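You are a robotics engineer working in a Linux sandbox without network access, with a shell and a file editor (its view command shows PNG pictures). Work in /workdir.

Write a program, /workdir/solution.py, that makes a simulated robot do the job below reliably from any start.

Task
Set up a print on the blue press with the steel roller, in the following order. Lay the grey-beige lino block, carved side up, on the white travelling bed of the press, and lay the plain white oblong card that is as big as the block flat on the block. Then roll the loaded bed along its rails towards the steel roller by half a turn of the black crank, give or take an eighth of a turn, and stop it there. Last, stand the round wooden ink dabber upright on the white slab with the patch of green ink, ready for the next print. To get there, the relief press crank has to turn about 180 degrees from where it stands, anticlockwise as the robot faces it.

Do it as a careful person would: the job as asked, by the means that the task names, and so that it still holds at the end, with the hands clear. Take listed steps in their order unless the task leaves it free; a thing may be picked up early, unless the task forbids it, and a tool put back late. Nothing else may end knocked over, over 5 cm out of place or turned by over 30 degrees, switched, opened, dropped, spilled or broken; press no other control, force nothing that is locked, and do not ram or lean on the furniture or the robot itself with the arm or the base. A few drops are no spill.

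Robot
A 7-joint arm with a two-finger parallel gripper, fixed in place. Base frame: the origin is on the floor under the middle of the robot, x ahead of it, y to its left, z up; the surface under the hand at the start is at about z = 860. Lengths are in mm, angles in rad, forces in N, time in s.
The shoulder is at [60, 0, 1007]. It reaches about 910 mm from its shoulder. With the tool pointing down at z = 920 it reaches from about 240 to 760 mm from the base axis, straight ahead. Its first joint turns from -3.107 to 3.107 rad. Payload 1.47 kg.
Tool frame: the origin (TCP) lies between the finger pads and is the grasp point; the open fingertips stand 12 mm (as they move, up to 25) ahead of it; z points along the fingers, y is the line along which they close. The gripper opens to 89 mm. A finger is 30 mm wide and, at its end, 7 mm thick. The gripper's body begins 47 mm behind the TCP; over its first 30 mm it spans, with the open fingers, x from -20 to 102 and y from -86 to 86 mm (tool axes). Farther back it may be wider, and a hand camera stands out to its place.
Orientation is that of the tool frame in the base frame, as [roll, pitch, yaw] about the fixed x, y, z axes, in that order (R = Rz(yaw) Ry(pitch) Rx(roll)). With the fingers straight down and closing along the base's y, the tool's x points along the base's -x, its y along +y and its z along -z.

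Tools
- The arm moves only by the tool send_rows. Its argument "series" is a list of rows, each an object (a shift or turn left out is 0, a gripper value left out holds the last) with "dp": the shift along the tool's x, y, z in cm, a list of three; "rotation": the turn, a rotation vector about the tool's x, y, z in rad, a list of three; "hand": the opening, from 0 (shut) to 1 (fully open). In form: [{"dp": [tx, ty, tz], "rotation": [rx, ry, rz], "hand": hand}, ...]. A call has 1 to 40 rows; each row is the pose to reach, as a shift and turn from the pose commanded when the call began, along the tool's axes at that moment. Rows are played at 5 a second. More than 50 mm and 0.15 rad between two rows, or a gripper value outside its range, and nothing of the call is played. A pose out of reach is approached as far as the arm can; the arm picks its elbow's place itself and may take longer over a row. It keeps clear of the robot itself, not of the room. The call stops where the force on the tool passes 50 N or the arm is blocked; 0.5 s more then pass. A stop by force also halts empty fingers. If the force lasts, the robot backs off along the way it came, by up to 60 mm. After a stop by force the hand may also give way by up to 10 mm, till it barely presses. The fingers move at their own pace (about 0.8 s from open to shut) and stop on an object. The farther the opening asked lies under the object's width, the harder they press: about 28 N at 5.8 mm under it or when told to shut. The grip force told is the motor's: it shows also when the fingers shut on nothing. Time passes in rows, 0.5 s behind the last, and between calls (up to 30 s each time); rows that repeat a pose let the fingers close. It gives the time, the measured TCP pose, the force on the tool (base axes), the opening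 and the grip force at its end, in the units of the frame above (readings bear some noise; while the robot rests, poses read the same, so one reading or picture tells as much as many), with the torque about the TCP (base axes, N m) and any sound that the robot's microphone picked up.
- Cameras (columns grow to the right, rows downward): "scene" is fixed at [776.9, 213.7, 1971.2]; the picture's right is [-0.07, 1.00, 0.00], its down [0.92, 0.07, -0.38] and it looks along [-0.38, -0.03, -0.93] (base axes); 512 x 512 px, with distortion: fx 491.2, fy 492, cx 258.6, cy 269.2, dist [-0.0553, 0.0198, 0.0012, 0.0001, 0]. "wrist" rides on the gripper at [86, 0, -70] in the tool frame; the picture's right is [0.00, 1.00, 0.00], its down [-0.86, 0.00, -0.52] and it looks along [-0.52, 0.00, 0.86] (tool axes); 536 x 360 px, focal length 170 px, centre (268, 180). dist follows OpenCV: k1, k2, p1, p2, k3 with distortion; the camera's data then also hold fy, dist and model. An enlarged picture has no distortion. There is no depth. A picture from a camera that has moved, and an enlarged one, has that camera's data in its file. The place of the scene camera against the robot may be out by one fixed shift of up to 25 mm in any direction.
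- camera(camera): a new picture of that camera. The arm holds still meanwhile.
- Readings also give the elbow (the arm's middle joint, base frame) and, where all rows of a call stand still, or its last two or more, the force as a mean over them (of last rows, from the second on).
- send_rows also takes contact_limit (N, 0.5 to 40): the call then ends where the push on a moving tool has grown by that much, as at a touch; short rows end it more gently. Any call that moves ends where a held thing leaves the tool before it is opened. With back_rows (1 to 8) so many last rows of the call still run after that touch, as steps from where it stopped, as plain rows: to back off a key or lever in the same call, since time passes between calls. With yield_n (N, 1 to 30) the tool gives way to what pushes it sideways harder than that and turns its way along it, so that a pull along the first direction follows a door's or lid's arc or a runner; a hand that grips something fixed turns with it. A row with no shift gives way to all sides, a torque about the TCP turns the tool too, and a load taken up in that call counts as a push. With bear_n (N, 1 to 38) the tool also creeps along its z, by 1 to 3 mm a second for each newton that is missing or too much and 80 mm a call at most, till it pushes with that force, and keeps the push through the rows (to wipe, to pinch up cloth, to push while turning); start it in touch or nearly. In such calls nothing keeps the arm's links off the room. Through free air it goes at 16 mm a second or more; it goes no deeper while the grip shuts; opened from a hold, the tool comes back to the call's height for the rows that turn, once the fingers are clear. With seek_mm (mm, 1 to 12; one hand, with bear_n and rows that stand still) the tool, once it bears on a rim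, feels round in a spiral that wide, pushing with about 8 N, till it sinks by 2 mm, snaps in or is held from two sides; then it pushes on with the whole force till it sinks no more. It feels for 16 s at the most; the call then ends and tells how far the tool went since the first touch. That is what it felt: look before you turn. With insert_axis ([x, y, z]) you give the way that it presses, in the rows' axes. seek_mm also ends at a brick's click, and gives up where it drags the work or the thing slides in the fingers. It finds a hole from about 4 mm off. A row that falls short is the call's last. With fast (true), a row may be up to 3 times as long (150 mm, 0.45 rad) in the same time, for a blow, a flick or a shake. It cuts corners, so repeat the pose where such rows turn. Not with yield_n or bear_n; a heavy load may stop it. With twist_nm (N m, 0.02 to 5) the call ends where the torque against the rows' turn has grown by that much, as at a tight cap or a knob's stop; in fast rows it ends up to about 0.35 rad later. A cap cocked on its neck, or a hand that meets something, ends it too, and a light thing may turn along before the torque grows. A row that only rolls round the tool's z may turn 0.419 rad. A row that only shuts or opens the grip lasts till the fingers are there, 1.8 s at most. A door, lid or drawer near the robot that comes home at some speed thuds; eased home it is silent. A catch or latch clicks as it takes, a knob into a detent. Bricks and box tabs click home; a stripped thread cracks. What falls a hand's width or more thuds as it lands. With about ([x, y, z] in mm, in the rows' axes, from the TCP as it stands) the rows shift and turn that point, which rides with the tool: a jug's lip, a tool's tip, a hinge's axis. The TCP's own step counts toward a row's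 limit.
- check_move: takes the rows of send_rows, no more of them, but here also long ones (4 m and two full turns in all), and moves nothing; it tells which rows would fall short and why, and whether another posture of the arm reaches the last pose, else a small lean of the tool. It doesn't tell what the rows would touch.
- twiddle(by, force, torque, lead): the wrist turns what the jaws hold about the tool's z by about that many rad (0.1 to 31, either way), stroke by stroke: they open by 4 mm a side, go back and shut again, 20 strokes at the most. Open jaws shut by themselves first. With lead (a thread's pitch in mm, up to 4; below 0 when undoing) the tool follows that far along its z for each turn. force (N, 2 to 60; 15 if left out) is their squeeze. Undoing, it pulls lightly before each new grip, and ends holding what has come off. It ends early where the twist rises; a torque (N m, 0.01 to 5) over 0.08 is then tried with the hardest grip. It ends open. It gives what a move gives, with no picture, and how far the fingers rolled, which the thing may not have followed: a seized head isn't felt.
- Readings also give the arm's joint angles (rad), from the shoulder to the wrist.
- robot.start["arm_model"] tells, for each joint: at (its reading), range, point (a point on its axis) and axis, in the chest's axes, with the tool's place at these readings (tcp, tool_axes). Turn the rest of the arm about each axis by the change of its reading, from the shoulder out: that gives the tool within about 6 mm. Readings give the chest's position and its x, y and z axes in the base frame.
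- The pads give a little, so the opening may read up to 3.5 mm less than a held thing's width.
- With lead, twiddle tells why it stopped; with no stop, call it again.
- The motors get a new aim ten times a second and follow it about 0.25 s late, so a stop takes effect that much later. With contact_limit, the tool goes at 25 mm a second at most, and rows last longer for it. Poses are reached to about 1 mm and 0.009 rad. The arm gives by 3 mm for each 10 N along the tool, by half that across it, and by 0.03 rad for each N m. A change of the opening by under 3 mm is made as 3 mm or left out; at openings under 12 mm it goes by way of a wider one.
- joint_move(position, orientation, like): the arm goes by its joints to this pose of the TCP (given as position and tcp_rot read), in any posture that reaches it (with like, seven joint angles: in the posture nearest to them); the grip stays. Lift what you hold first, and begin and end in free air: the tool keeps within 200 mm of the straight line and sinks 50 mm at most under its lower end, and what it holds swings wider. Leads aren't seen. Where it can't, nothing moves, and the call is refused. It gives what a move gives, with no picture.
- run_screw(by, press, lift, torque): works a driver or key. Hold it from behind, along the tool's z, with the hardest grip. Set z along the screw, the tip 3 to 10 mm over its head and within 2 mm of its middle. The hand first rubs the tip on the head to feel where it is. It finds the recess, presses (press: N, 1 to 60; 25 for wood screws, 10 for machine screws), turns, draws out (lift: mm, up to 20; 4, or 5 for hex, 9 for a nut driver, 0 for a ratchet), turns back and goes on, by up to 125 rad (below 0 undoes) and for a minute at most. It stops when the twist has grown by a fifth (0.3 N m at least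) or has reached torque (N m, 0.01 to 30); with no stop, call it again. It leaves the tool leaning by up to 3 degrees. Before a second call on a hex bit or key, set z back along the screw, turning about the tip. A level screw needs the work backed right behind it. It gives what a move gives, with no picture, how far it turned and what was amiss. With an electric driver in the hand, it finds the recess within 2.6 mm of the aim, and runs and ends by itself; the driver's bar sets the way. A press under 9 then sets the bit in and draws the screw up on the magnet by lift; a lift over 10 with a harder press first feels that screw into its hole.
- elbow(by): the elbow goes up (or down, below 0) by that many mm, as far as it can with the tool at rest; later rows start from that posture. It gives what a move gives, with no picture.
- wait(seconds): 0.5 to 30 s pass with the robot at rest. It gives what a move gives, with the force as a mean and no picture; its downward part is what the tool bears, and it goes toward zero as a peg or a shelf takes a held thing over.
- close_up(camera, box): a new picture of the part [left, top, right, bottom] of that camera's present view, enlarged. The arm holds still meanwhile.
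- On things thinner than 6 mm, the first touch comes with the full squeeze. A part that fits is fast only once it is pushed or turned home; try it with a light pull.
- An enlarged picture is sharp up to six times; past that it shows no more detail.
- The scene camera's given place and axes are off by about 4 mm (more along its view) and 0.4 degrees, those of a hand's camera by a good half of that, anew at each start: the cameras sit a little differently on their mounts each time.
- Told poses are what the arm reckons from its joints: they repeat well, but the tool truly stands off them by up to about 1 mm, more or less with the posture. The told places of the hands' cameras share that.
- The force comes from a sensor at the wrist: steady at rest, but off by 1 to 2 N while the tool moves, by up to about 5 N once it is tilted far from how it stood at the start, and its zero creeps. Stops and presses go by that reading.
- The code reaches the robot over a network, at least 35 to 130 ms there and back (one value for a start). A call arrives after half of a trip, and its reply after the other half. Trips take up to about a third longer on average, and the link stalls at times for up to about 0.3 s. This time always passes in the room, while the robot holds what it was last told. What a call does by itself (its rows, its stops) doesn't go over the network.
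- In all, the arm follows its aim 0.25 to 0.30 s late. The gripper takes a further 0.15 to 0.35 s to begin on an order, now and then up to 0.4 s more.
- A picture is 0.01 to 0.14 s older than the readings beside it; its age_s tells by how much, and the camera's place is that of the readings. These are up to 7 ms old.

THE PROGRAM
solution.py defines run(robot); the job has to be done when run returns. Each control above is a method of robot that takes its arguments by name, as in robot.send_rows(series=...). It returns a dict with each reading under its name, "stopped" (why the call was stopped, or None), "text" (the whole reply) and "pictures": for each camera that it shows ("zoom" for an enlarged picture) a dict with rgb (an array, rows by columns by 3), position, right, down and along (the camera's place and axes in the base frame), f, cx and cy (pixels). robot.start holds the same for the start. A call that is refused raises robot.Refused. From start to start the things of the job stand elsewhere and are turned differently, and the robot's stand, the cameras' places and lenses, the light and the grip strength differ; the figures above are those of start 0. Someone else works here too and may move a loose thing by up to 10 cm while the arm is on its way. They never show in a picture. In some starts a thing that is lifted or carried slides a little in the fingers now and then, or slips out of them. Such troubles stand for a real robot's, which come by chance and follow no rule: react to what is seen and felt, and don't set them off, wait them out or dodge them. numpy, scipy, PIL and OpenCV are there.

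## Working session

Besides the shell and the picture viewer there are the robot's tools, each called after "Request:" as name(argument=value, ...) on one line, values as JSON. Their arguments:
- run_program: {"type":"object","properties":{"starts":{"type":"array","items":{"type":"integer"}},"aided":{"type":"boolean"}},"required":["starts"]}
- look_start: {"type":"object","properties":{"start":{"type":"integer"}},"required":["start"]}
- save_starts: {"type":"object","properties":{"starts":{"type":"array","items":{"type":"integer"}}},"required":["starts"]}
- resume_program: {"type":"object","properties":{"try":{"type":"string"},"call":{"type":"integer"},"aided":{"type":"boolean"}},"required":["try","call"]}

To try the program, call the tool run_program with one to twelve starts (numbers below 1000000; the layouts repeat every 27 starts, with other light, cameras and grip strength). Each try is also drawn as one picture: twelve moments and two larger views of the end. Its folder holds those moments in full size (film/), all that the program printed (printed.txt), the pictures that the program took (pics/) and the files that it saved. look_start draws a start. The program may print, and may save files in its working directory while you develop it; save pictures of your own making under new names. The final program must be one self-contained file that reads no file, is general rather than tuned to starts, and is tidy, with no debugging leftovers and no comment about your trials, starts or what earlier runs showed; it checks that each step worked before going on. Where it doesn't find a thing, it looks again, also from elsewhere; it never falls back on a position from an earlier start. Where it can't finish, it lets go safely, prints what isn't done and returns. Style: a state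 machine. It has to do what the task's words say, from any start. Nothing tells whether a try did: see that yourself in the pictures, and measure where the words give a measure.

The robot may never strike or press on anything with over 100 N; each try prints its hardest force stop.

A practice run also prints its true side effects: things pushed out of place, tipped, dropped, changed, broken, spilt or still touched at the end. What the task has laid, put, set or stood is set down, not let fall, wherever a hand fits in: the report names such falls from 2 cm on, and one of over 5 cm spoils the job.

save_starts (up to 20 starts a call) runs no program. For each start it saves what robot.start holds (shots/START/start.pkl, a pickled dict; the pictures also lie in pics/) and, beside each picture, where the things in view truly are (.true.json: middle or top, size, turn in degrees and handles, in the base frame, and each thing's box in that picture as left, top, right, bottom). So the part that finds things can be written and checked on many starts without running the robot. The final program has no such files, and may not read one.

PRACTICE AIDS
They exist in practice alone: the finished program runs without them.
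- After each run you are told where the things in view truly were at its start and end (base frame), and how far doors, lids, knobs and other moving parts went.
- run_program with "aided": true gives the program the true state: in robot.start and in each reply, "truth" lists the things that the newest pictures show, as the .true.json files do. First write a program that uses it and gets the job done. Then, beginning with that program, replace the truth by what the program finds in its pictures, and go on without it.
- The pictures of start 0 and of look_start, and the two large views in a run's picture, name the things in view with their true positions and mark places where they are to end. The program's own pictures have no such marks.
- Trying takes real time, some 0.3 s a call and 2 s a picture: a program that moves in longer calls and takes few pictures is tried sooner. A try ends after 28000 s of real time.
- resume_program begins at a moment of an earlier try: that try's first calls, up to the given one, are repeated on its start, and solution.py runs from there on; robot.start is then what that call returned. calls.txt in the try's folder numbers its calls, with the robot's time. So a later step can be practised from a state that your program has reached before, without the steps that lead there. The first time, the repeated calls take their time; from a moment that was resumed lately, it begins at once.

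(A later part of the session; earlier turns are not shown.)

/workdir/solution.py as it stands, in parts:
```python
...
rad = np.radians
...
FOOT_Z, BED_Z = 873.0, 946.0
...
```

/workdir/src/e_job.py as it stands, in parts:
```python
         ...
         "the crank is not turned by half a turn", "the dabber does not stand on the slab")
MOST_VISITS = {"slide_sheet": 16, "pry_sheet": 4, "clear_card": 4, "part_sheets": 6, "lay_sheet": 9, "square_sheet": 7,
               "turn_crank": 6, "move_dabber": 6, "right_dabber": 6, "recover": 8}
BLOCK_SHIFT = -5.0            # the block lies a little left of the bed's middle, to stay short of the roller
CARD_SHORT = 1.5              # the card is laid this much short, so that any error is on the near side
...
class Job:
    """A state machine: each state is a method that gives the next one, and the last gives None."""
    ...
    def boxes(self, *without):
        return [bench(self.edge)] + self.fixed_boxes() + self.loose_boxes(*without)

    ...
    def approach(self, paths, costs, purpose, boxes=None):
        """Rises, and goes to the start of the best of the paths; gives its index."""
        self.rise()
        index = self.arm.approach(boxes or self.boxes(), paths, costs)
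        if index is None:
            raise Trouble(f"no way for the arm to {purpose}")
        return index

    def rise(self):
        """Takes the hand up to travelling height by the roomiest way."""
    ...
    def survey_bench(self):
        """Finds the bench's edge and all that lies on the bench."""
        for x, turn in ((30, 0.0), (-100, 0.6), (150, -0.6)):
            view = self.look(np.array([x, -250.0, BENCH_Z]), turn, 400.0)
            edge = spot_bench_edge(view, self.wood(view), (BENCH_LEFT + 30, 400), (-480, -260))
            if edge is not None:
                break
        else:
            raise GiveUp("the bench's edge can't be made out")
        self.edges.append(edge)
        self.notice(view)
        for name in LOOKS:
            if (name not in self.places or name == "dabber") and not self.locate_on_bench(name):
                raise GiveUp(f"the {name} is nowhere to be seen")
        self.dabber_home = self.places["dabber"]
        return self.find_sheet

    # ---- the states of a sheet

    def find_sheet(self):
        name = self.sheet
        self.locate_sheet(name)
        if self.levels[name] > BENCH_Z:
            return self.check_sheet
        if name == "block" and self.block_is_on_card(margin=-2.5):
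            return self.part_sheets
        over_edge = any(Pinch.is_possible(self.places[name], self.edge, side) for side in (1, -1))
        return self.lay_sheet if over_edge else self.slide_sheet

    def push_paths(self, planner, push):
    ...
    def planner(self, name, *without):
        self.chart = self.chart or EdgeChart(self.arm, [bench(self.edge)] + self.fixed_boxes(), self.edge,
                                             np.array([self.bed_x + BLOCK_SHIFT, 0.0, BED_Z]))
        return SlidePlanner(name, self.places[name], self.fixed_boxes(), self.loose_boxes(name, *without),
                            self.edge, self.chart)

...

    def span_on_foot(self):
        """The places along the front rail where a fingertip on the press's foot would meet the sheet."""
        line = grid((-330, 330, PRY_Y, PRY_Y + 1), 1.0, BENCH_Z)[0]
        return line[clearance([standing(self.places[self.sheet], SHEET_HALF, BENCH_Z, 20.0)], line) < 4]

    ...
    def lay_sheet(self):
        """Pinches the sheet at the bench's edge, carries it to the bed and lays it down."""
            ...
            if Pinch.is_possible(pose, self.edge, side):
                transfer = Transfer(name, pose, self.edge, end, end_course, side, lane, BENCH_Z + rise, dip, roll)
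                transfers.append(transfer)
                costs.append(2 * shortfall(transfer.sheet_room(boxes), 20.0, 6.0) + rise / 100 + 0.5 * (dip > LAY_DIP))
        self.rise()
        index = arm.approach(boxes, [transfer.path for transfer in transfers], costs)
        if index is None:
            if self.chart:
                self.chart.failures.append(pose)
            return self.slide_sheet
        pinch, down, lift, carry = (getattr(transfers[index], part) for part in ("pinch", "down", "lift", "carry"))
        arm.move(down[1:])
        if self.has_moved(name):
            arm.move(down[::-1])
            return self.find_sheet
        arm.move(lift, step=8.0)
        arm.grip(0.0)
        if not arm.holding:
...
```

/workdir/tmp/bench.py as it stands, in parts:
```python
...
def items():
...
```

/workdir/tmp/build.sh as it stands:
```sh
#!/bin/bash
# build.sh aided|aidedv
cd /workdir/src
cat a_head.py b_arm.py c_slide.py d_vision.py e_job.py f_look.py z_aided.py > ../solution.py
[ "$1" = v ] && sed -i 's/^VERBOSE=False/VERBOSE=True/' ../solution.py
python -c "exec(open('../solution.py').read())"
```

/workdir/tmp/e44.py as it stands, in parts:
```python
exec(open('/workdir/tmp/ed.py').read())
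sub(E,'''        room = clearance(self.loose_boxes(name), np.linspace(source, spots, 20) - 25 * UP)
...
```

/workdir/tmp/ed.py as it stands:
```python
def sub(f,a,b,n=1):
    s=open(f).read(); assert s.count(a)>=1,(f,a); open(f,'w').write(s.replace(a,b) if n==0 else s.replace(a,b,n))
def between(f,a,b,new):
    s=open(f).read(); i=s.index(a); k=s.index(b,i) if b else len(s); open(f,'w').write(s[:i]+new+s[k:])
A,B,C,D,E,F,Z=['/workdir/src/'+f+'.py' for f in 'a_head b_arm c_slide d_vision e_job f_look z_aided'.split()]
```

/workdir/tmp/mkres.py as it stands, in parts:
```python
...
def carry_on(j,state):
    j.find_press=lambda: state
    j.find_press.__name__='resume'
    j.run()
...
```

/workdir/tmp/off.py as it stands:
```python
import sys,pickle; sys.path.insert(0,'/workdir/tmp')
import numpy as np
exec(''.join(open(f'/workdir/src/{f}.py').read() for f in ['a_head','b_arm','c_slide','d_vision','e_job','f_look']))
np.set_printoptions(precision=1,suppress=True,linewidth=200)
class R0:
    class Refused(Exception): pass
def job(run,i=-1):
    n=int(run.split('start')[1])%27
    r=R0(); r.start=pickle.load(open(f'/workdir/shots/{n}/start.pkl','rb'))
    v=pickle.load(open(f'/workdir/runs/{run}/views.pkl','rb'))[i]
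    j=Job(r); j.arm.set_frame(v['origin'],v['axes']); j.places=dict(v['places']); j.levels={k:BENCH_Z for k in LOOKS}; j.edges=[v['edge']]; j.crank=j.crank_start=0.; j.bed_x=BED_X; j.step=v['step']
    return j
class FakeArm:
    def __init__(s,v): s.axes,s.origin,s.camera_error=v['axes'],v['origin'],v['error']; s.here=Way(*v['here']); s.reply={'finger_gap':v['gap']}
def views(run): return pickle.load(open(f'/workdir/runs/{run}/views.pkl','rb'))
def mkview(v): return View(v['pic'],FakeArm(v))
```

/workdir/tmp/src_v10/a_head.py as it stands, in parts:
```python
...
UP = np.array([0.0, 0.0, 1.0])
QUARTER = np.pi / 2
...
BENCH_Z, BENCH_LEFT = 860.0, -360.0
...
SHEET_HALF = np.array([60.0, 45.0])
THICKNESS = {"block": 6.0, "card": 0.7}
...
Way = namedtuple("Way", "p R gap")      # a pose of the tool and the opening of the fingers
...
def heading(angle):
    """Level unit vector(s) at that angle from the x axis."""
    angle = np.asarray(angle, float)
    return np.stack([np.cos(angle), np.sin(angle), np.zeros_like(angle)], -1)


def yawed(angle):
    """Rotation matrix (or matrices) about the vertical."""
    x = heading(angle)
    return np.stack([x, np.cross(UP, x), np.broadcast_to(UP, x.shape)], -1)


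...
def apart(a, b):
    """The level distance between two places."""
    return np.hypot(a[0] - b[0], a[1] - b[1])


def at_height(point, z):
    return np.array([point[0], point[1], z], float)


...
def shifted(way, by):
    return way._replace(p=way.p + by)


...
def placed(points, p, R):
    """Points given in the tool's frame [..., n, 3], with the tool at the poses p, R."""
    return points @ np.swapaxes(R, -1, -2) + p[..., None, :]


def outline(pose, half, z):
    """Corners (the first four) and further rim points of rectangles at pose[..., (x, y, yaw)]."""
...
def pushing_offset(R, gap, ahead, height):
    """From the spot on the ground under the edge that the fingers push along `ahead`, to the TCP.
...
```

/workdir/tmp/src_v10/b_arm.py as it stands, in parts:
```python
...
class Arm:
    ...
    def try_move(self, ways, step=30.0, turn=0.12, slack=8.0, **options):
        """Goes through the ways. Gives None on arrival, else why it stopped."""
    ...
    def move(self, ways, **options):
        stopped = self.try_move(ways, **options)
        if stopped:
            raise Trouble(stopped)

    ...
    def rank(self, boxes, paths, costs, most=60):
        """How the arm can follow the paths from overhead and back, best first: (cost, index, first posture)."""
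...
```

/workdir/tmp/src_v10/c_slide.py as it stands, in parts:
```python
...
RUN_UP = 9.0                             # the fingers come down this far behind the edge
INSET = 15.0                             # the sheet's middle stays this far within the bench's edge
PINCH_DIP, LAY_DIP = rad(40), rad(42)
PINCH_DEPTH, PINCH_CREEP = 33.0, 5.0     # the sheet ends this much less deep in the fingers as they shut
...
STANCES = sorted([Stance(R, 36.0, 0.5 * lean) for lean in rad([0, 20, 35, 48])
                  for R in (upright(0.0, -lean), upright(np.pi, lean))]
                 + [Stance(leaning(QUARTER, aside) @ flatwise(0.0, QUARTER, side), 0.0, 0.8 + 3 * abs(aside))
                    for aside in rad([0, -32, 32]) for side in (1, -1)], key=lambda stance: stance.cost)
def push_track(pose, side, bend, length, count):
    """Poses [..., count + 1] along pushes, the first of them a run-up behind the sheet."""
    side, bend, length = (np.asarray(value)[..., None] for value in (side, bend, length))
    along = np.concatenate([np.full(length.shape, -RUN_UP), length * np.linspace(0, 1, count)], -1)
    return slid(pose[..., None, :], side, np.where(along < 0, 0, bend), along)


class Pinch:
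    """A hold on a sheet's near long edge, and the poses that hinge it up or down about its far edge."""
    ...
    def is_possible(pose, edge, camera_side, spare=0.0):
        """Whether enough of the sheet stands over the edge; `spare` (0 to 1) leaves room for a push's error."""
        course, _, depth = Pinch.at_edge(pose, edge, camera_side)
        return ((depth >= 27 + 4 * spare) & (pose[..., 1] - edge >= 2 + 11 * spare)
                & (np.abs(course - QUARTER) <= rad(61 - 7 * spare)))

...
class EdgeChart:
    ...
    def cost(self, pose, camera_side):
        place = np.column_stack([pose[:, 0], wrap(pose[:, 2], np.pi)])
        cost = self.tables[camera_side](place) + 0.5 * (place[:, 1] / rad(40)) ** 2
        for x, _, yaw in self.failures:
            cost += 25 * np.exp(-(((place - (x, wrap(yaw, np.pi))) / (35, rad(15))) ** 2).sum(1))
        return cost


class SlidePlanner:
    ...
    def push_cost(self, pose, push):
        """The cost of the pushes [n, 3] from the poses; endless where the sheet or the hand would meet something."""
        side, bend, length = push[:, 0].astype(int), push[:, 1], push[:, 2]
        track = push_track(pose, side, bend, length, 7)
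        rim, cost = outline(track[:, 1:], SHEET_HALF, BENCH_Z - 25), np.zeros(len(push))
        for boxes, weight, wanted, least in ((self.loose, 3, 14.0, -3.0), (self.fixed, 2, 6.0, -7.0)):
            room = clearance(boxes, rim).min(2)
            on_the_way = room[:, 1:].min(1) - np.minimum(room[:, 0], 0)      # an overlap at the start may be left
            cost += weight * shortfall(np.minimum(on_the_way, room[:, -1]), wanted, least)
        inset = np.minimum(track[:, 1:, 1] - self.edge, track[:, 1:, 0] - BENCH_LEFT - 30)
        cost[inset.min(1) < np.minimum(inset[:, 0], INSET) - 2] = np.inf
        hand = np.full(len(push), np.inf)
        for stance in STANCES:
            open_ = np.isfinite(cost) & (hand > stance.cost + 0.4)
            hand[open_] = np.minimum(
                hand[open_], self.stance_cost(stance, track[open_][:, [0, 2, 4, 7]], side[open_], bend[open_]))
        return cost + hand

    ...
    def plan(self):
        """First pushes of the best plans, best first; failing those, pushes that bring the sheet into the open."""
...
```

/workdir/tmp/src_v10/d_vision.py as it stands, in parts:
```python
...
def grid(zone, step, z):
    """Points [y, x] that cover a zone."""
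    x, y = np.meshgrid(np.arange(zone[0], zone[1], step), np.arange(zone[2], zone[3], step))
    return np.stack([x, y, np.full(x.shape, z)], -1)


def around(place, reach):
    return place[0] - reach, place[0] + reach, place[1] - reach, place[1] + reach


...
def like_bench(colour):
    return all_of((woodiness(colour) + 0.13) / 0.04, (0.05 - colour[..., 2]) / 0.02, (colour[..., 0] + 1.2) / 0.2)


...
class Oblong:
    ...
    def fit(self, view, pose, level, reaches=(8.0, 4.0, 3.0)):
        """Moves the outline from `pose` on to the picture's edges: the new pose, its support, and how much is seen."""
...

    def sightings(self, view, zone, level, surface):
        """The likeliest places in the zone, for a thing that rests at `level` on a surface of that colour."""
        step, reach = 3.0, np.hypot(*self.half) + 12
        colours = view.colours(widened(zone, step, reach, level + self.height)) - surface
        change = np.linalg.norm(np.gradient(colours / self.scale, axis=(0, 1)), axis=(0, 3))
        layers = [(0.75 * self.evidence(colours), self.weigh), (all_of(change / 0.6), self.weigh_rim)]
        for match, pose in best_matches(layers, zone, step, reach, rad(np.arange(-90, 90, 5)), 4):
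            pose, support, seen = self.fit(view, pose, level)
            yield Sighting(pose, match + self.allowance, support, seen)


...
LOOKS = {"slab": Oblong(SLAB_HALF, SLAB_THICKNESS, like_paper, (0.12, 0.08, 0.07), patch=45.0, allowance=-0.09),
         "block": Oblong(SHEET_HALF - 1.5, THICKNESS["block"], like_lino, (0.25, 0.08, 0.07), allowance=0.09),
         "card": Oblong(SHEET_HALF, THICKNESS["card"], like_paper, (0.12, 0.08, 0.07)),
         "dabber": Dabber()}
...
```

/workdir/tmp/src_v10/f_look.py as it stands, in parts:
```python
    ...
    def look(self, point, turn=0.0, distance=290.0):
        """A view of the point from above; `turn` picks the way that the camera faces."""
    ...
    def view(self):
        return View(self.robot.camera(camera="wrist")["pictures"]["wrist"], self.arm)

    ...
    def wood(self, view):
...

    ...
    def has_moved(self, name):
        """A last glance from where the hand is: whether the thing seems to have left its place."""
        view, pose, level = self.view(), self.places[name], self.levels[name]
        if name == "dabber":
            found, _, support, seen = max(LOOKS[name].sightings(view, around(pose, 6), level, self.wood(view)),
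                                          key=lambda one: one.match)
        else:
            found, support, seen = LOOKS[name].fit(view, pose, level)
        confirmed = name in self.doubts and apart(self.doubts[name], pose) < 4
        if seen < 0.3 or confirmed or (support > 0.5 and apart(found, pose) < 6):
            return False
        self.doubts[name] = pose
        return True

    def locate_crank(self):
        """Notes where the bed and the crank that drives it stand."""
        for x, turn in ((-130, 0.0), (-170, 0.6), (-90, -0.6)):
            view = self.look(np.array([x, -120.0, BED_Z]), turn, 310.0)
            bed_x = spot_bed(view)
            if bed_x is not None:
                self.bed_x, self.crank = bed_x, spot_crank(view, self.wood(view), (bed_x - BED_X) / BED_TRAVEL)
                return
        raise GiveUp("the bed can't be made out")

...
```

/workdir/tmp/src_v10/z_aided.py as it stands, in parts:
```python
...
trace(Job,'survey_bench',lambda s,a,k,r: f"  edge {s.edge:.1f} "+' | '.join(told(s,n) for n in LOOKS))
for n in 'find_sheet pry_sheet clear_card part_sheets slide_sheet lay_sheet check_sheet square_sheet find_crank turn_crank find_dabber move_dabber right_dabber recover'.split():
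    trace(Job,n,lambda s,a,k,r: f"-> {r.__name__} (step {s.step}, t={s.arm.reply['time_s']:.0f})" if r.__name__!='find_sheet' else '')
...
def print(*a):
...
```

```bash
cd /workdir && cat > tmp/e50.py <<'P'
exec(open('/workdir/tmp/ed.py').read())
sub(D,'''    def sightings(self, view, zone, level, surface):
        """The likeliest places in the zone, for a thing''','''    def is_gone(self, view, pose, level, wood):
        """Whether the bare bench shows where the thing should lie."""
        x, y = self.half - 8
        colours = view.colours(placed(grid((-x, x, -y, y), 4.0, self.height), at_height(pose, level), yawed(pose[2])))
        seen = np.isfinite(colours[..., 0])
        bare = (like_bench(colours - wood) > 0) & (self.evidence(colours - wood) < 0)
        return seen.mean() > 0.1 and bare.sum() > 0.8 * seen.sum()

    def sightings(self, view, zone, level, surface):
        """The likeliest places in the zone, for a thing''')
between(F,'''        view, pose, level = self.view(), self.places[name], self.levels[name]''','''    def locate_crank''','''        view, look, pose, level = self.view(), LOOKS[name], self.places[name], self.levels[name]
        if name == "dabber":
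            found, _, support, seen = max(look.sightings(view, around(pose, 6), level, self.wood(view)),
                                          key=lambda one: one.match)
        else:
            found, support, seen = look.fit(view, pose, level)
        if seen >= 0.3:
            moved = support <= 0.5 or apart(found, pose) >= 6
        else:
            moved = name != "dabber" and look.is_gone(view, pose, level, self.wood(view))
        if not moved or name in self.doubts and apart(self.doubts[name], pose) < 4:     # a look has refuted it
            return False
        self.doubts[name] = pose
        return True

''')
sub(C,'''        cost[inset.min(1) < np.minimum(inset[:, 0], INSET) - 2] = np.inf
''','''        cost[inset.min(1) < np.minimum(inset[:, 0], INSET) - 2] = np.inf
        bar_last_part = push_track(pose, side, bend, length - BRINK_TRAVEL, 5)[:, 1:, 1].min(1)
        cost[(length > BRINK_TRAVEL) & (bar_last_part < self.edge + BRINK)] = np.inf
''')
sub(C,'''PINCH_DIP, LAY_DIP''','''BRINK, BRINK_TRAVEL = 28.0, 35.0         # nearer to the edge than this, it is pushed only this far
PINCH_DIP, LAY_DIP''')
sub(E,'''        over_edge = any(Pinch.is_possible(self.places[name], self.edge, side) for side in (1, -1))
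        return self.lay_sheet if over_edge else self.slide_sheet
''','''        if any(Pinch.is_possible(self.places[name], self.edge, side) for side in (1, -1)):
            return self.lay_sheet
        return self.slide_sheet if self.places[name][1] > self.edge + INSET - 5 else self.push_back
''')
sub(E,'''            return self.find_sheet
        if apart(self.places["dabber"], planner.start) < 130''','''            return self.find_sheet
        if planner.start[1] < self.edge + BRINK + 5 and self.visits[self.step, "push_back"] < 2:
            return self.push_back
        if apart(self.places["dabber"], planner.start) < 130''')
sub(E,'''    def span_on_foot(self):''','''    def push_back(self):
        """Where the sheet stands over the edge but can't be pinched, pushes it back on to the bench from the front."""
        name, arm, ahead, under = self.sheet, self.arm, heading(QUARTER), 8.0
        pose, paths = self.places[name], []
        overhang = self.edge - outline(pose, SHEET_HALF, BENCH_Z)[:, 1].min()
        for stance in STANCES:
            R = yawed(QUARTER) @ stance.R
            at_edge = Way(np.array([pose[0], self.edge, BENCH_Z - under])
                          + pushing_offset(R, stance.gap, ahead, under + THICKNESS[name]), R, stance.gap)
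            start, end, off = (shifted(at_edge, -short * ahead) for short in (overhang + RUN_UP, 4.0, 14.0))
            paths.append([shifted(start, 45 * UP), start, end, off, shifted(off, 45 * UP)])
        self.rise()
        index = arm.approach(self.boxes(name), paths, [3 * stance.cost for stance in STANCES])
        if index is None:
            return self.slide_sheet
        above, start, end, *away = paths[index]
        if self.has_moved(name):
            return self.find_sheet
        arm.move([start], step=10.0)
        arm.try_move([end], step=2.5, contact_limit=6.0)
        self.places[name] = pose + max(self.edge + SHEET_HALF[1] - 4 - pose[1], 0.0) * ahead
        arm.move(away, step=10.0)
        return self.find_sheet

    def span_on_foot(self):''')
sub(E,'''        above, start, end, *away = paths[index]''','''        _, start, end, *away = paths[index]''')
sub(E,'''                self.chart.failures.append(pose)
            return self.slide_sheet''','''                self.chart.failures.append(pose)
            return self.push_back''')
between(E,'MOST_VISITS =','BLOCK_SHIFT =','''MOST_VISITS = {"slide_sheet": 16, "push_back": 8, "pry_sheet": 4, "clear_card": 4, "part_sheets": 6, "lay_sheet": 9,
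               "square_sheet": 7, "turn_crank": 6, "move_dabber": 6, "right_dabber": 6, "recover": 8}
''')
sub(Z,"'find_sheet pry_sheet","'find_sheet push_back pry_sheet")
P
python tmp/e50.py && bash tmp/final.sh && cat > tmp/t50.py <<'P'
exec(open('/workdir/tmp/off.py').read())
import glob,os
n=0
for d in sorted(glob.glob('/workdir/runs/*')):
    run=os.path.basename(d)
    if int(run[:3]) not in (47,60,71,72,78,81,82) or not os.path.exists(d+'/views.pkl'): continue
    V=views(run)
    for i,w in enumerate(V):
        if 'has_moved' not in w['calls']: continue
        if 'move_dabber' in w['calls']:
            if 'dabber' in w['places']: continue
            name='slab'
        else: name='card' if 'clear_card' in w['calls'] else ('block','card')[w['step']]
        v=mkview(w); pose=w['places'][name]; look=LOOKS[name]
        found,support,seen=look.fit(v,pose,860.); n+=1
        if seen<.3 and look.is_gone(v,pose,860.,Job.wood(None,v)):
            nxt=[x['places'][name] for x in V[i+1:i+6] if name in x['places']]
            print(run,i,name,pose*(1,1,57.3),nxt[0]*(1,1,57.3) if nxt else None)
print(n)
P
python tmp/t50.py
```

```text
unused ['__init__', '_']
2102 lines 
060_start5004 9 block [ 130.2 -278.7   49.9] [  45.7 -241.6   52.1]
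071_start5015 15 card [-129.  -289.9    0.5] [ -58.2 -304.8    1.5]
072_start5022 9 block [  30.4 -221.2   77.9] [  15.2 -313.1   79.6]
082_start5048 17 card [-129.5 -288.9    0.8] [ -40.9 -363.6   -3. ]
503
```

```bash
cd /workdir && cat > tmp/t51.py <<'P'
exec(open('/workdir/tmp/off.py').read())
import glob,os,time
runs={}
for d in sorted(glob.glob('/workdir/runs/08[12]*'))+sorted(glob.glob('/workdir/runs/07[12]*')):
    runs.setdefault(int(d.split('start')[1])%27,os.path.basename(d))
class Stop(Exception): pass
for lay,run in sorted(runs.items()):
    j=job(run,8); j.step=1; j.places={k:v for k,v in j.places.items() if k=='slab'}
    j.rise=lambda:None
    res=[]
    def ap(boxes,paths,costs):
        r=j.arm.rank(boxes,paths,costs); res.append(r[0][1] if r else None); return None
    j.arm.approach=ap
    s=''
    for x in range(-280,301,40):
        j.places['card']=np.array([x,j.edge+15,0.]); j.lay_sheet() if j.places.setdefault('block',np.array([-165.,0,0])) is not None else 0
        a=res[-1]; j.push_back(); b=res[-1]
        s+=(' .' if a is not None else ' P')+('--' if b is None else '%-2d'%b)
    print('%2d'%lay,j.arm.model.shoulder[:2],s,flush=True)
P
timeout 550 python tmp/t51.py
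```

```text
 0 [-116.  -676.5]  P1  P0  P0  P1  P0  P0  P0  P0  P0  P0  .0  .0  .0  .0  .0 
 1 [-367.1 -677.3]  P0  P0  P1  P1  .1  .1  .1  .1  .1  .1  .1  .1  .1  .1  .1 
 2 [-314.9 -728.1]  P0  P0  P0  .0  .0  .0  .0  .0  .0  .0  .0  .0  .0  .0  .0 
 3 [-359.8 -609.9]  P2  P2  P0  P0  .1  .1  .1  .1  .1  .1  .1  .1  .1  .1  .1 
 4 [-300.5 -618.7]  P2  P2  P2  P0  P0  .0  .0  .0  .0  .0  .0  .0  .0  .0  .0 
 5 [-161.2 -659.7]  P0  P2  P2  P2  P2  P2  P0  P0  P0  .1  .1  .1  .1  .1  .1 
 6 [-316.5 -578. ]  P2  P2  P2  P2  P1  .1  .1  .1  .1  .1  .1  .1  .1  .1  .1 
 7 [-319.2 -576.9]  P2  P2  P2  P2  P0  .0  .0  .0  .0  .0  .0  .0  .0  .0  .0 
 8 [-318.1 -727.5]  P0  P0  P0  .0  .0  .0  .0  .0  .0  .0  .0  .0  .0  .0  .0 
 9 [-267.6 -677.9]  P0  P0  P0  P0  P0  P1  .1  .1  .1  .1  .1  .1  .1  .1  .1 
10 [-215.9 -677.6]  P0  P0  P0  P0  P0  P0  P0  .0  .0  .0  .0  .0  .0  .0  .0 
11 [-371.9 -676.9]  P0  P0  P0  .0  .0  .0  .0  .0  .0  .0  .0  .-- P-- .-- .--
12 [-319.6 -727.4]  P0  P0  P0  .0  .0  .0  .0  .0  .0  .0  .0  .0  .10 P-- .0 
13 [-168.4 -627.3]  P2  P2  P2  P2  P2  P2  P0  P0  P0  .0  .13 P-- P-- P-- .9 
14 [ -63.2 -726.3]  .1  .0  .0  P0  P0  P0  P0  P0  P0  .0  .0  .-- P-- P-- .--
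15 [-262. -610.]  P2  P2  P2  P2  P0  P0  .1  .1  .1  .1  .1  .1  .1  .1  .1 
16 [-249.4 -669.9]  P2  P2  P2  P0  P0  P0  .0  .0  .0  .0  .0  .0  .0  .0  .0 
17 [-268.1 -677.1]  P0  P0  P0  P0  P0  P0  .0  .0  .0  .0  .0  .0  .0  .0  .0 
18 [-212.  -560.2]  P2  P4  P4  P2  P2  P2  P0  .0  .1  .1  .1  .1  .1  .1  .1 
19 [-370.3 -726.7]  P0  P0  .1  .1  .1  .1  .1  .1  .1  .1  .1  .1  .1  .1  .11
20 [-267.6 -627.9]  P2  P2  P2  P2  P0  P0  .0  .0  .0  .0  .0  .0  .0  .0  .0 
21 [-315.8 -627.2]  P2  P2  P2  P1  P1  .1  .1  .1  .1  .1  .1  .1  .1  .1  .1 
22 [-316.9 -677.9]  P0  P0  P0  P0  P0  .0  .0  .0  .0  .0  .0  .0  .0  .0  .0 
23 [-167.8 -678.5]  P0  P0  P0  P0  P0  P0  P0  P1  .1  .1  .1  .1  .1  .9  P--
24 [-320.1 -575.8]  P2  P2  P2  P0  P0  .0  .0  .0  .0  .0  .0  .0  .0  .0  .0 
25 [-258.2 -560.5]  P4  P4  P2  P2  P2  P0  .1  .1  .1  .1  .1  .1  .1  .1  .1 
26 [  91.7 -608.2]  .1  .1  .1  .1  .1  P1  P3  P3  P2  P2  P2  P2  P2  P0  P8 
```

```bash
cd /workdir && awk '{print}' runs/082_start5048/calls.txt | awk 'NR>=85 && NR<=125' | cut -c1-120; ls runs | tail -3
```

```text
85 149.2 s joint_move
86 149.3 s check_move
87 151.0 s send_rows
88 151.1 s camera
89 153.6 s send_rows
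90 156.2 s joint_move
91 156.4 s check_move
92 158.8 s send_rows
93 161.3 s send_rows
94 163.5 s send_rows
95 163.6 s camera
96 164.9 s send_rows
97 169.6 s send_rows
98 171.7 s send_rows
99 174.8 s send_rows
100 176.0 s joint_move
101 176.2 s check_move
102 178.0 s send_rows
103 178.1 s camera
104 180.9 s send_rows
105 182.8 s joint_move
106 183.0 s check_move
107 184.9 s send_rows
108 185.0 s camera
109 187.8 s send_rows
110 190.6 s joint_move
111 190.7 s check_move
112 193.3 s send_rows
113 194.9 s send_rows
114 197.3 s send_rows
115 197.4 s camera
116 198.7 s send_rows
117 203.4 s send_rows
118 205.5 s send_rows
119 208.6 s send_rows
120 211.5 s joint_move
121 211.6 s check_move
122 213.4 s send_rows
123 213.6 s camera
124 216.4 s send_rows
125 219.3 s joint_move
082_start5052
082_start5053
082_start5054
```

```bash
cd /workdir && cat > tmp/b3.py <<'P'
def go(j):
    j.crank=j.crank_start=rad(1); j.bed_x=-161.6; j.visits[0,'find_sheet']=1
    j.places['block']=np.array([-165.4,1,rad(1)]); j.levels['block']=BED_Z; j.dabber_home=j.places['dabber']
    j.planner('card')
    carry_on(j,j.find_sheet)
P
python tmp/mkres.py 082_start5048 tmp/b3.py 19 && tail -32 solution.py | cut -c1-250 | head -12
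```

```text
LOG=open('log.txt','w')
def print(*a):
    builtins.print(*a,file=LOG,flush=True)
    if not str(a[0]).startswith(('  ','->')): builtins.print(str(a[0])[:110])
def run(robot):
    spy=Spy(robot); j=spy.job=Job(spy)
    try: j.run()
    finally: builtins.print(dict((k[1][:6]+str(k[0]),v) for k,v in j.visits.items() if k[1] in MOST_VISITS and v>1)); pickle.dump(spy.pics,open('views.pkl','wb'))

def run(robot):
    for k,x in {'arm_model': {'at': [0.92153, -0.37734, 0.03857, 1.46067, 0.01641, 2.05792, -2.17608], 'range': [[-3.05433, 3.05433], [-2.02458, 2.05949], [-3.05433, 3.05433], [-0.05236, 3.15905], [-3.05433, 3.05433], [-1.65806, 3.10669], [-3.05433, 
        if k not in robot.start: robot.start[k]=x
```

Request:
resume_program(try="082_start5048", call=108)

```text
start 5048: the program ran to its end; ended at 436 s after 140 calls; force stops 0; side effects: none; picture: runs/083_start5048/film.png
truly, at the start (base frame, mm): lino block middle [464.0, -13.0, 863.0], turned -93.0 degrees; relief press bed top top [670.0, 253.0, 946.0], turned -90.0 degrees; printing card middle [380.0, 220.0, 860.0], turned -89.0 degrees; relief press crank middle [662.0, 90.0, 984.0], turned to 0.0 degrees (shut 0.0, open 667.0); ink dabber middle [494.0, 403.0, 907.0], turned -121.0 degrees; ink slab middle [374.0, -215.0, 864.0], turned -135.0 degrees; flower press screw middle [530.0, -440.0, 1033.0], turned to 0.0 degrees (shut 0.0, open 1440.0); cosmos blossom middle [370.0, -380.0, 862.0], turned 0.0 degrees
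truly, at the end (base frame, mm): lino block middle [671.0, 167.0, 949.0], turned -89.0 degrees; relief press bed top top [670.0, 164.0, 946.0], turned -90.0 degrees; printing card middle [668.0, 166.0, 953.0], turned -88.0 degrees; relief press crank middle [662.0, 90.0, 976.0], turned to 181.5 degrees (shut 0.0, open 667.0); ink dabber middle [375.0, -217.0, 915.0], turned -172.0 degrees; ink slab middle [374.0, -215.0, 864.0], turned -135.0 degrees; flower press screw middle [530.0, -440.0, 1033.0], turned to 0.0 degrees (shut 0.0, open 1440.0); cosmos blossom middle [370.0, -380.0, 862.0], turned 0.0 degrees; cosmos blossom middle [370.0, -450.0, 862.0], turned 0.0 degrees; flower press platen middle [530.0, -440.0, 926.0], slid to 0.0 (shut 0.0, open 33.0); acorn badge middle [365.0, -630.0, 862.0], turned 0.0 degrees
truly, parts that move: relief press crank turns from 0 (shut) to 667 (open) degrees: 0 at the start, 0 to 181.5 on the way, 181.5 at the end; flower press screw turns from 0 (shut) to 1440 (open) degrees: 0 at the start, 0 to 0 on the way, 0 at the end; relief press bed slides from 0 (shut) to 326 (open) mm: 0 at the start, 0 to 88.7 on the way, 88.7 at the end; lino drawer slides from 0 (shut) to 416 (open) mm: 0 at the start, 0 to 0 on the way, 0 at the end; tenth drying rack leaf turns from 0 (shut) to 40 (open) degrees: -0 at the start, -0 to -0 on the way, -0 at the end; ninth drying rack leaf turns from 0 (shut) to 40 (open) degrees: -0 at the start, -0 to -0 on the way, -0 at the end; flower press platen slides from 0 (shut) to 33 (open) mm: 0 at the start, 0 to 0 on the way, 0 at the end; card drawer slides from 0 (shut) to 416 (open) mm: 0 at the start, 0 to 0 on the way, 0 at the end
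Done: the block and the card lie on the bed, the crank is turned and the dabber stands on the ink.
```

```bash
cd /workdir && cut -c1-200 runs/083_start5048/log.txt
```

```text
  bench True card [ -40.9 -363.7   -2.8] z860 edge -376.7 up True
-> lay_sheet (step 1, t=201)
   approach None/16 q [ 0.5 -0.8 -0.1  2.3 -0.   1.5 -0.1]
-> push_back (step 1, t=204)
   approach 2/14 q [ 0.4 -0.6  0.1  2.7  0.2  1.4  0.4]
  bench True card [ -42.  -336.1   -0.4] z860 edge -376.7 up True
-> slide_sheet (step 1, t=225)
   approach 12/84 q [ 0.5 -0.5 -0.   2.6 -0.3  1.3 -0.9]
   feel True 0.0
  bench True card [-140.9 -334.6   -1.6] z860 edge -377.8 up True
-> slide_sheet (step 1, t=256)
   approach 6/84 q [ 0.6 -0.2  0.   2.3  0.   1.   0.6]
   feel True 0.5
  bench True card [-144.  -362.1   -9.7] z860 edge -377.8 up True
-> lay_sheet (step 1, t=280)
   approach 4/16 q [ 1.6 -0.7 -0.   2.8 -0.9  1.3  0.5]
   grip 0 0.7 21.0
   feel True 0.7
  bed True card [-164.7   -1.1    2. ] z952 | block [-165.4    1.     0. ] z946
-> check_sheet (step 1, t=320)
-> find_crank (step 2, t=320)
  crank 1 bed -161.6 
-> turn_crank (step 2, t=326)
   approach 1/6 q [ 0.9 -0.6 -0.5  2.3 -0.6  1.  -2.5]
   grip 20 23.3 19.6
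   grip 44 44.0 0.1
-> find_crank (step 2, t=350)
  crank 180 bed -73.6 
-> find_dabber (step 3, t=359)
  bench True slab [ 306.  -293.3  -45.2] z860 edge -376.7 up True
  bench True dabber [-313.  -176.7    0. ] z860 edge -376.9 up True
  dabber [-313.  -176.7    0. ] z860
-> move_dabber (step 3, t=372)
   approach 12/42 q [ 0.8  0.2  0.   1.7 -0.1  1.   0.5]
   grip 0 26.6 23.4
   feel True -2.8
   grip 60 60.3 0.0
-> find_dabber (step 3, t=401)
  bench True slab [ 306.1 -293.5  -45.1] z860 edge -376.7 up True
   inspect True 0 true tNone
  dabber [ 308.1 -293.5    0. ] z868
-> finish (step 4, t=431)
Done: the block and the card lie on the bed, the crank is turned and the dabber stands on the ink.
```

View /workdir/runs/083_start5048/film.png

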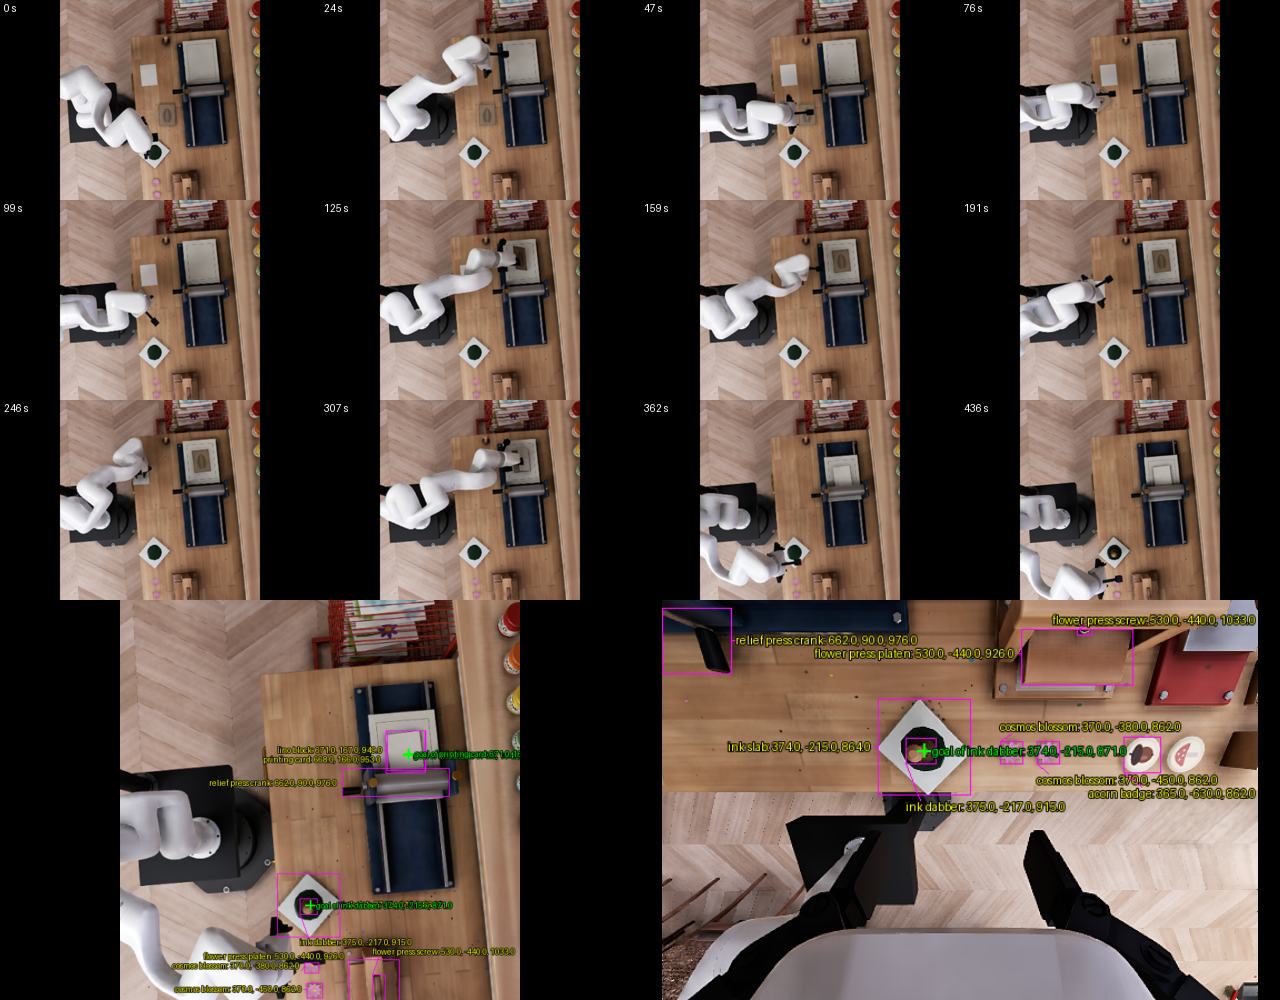

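```bash
cd /workdir && cp -r src tmp/src_v11 && cat > tmp/t52.py <<'P'
exec(open('/workdir/tmp/off.py').read())
import glob,os,time
from multiprocessing import Pool
def one(d):
    global BRINK
    run=os.path.basename(d); V=views(run); out=[]; n=0; chart=None
    for i,w in enumerate(V):
        if 'has_moved' not in w['calls'] or 'slide_sheet' not in w['calls']: continue
        j=job(run,i); name=j.sheet; j.chart=chart
        if j.step: j.levels['block']=BED_Z
        P=j.planner(name); chart=j.chart
        BRINK=-99; a=P.plan(); BRINK=28.; b=P.plan(); n+=1
        if a[:1]!=b[:1]: out.append(f"{run} {i} {name} {(P.start-(0,j.edge,0))*(1,1,57.3)} old {np.array(a[0])*(1,1000,1) if a else None} new {np.array(b[0])*(1,1000,1) if b else None} n {len(b)}")
    return n,out
D=[d for d in sorted(glob.glob('/workdir/runs/*')) if int(os.path.basename(d)[:3]) in (71,72,81,82) and os.path.exists(d+'/views.pkl')]
with Pool(min(6,os.cpu_count())) as p: R=p.map(one,D)
print(sum(r[0] for r in R)); [print(l) for r in R for l in r[1]]
P
nproc; OMP_NUM_THREADS=1 timeout 570 python tmp/t52.py
```

```text
2
184
082_start5048 20 card [-40.9  13.1  -3. ] old [ 2.  0. 80.] new [ 2.  -6.7 20. ] n 9
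082_start5048 22 card [-115.7    0.8   12.2] old [ 0.  -3.3 40. ] new [ 0.  0. 20.] n 1
082_start5048 24 card [-76.    3.8   4.1] old [  2.   -3.3 100. ] new None n 0
```

```bash
cd /workdir && bash tmp/build.sh
```

```text
(no output)
```

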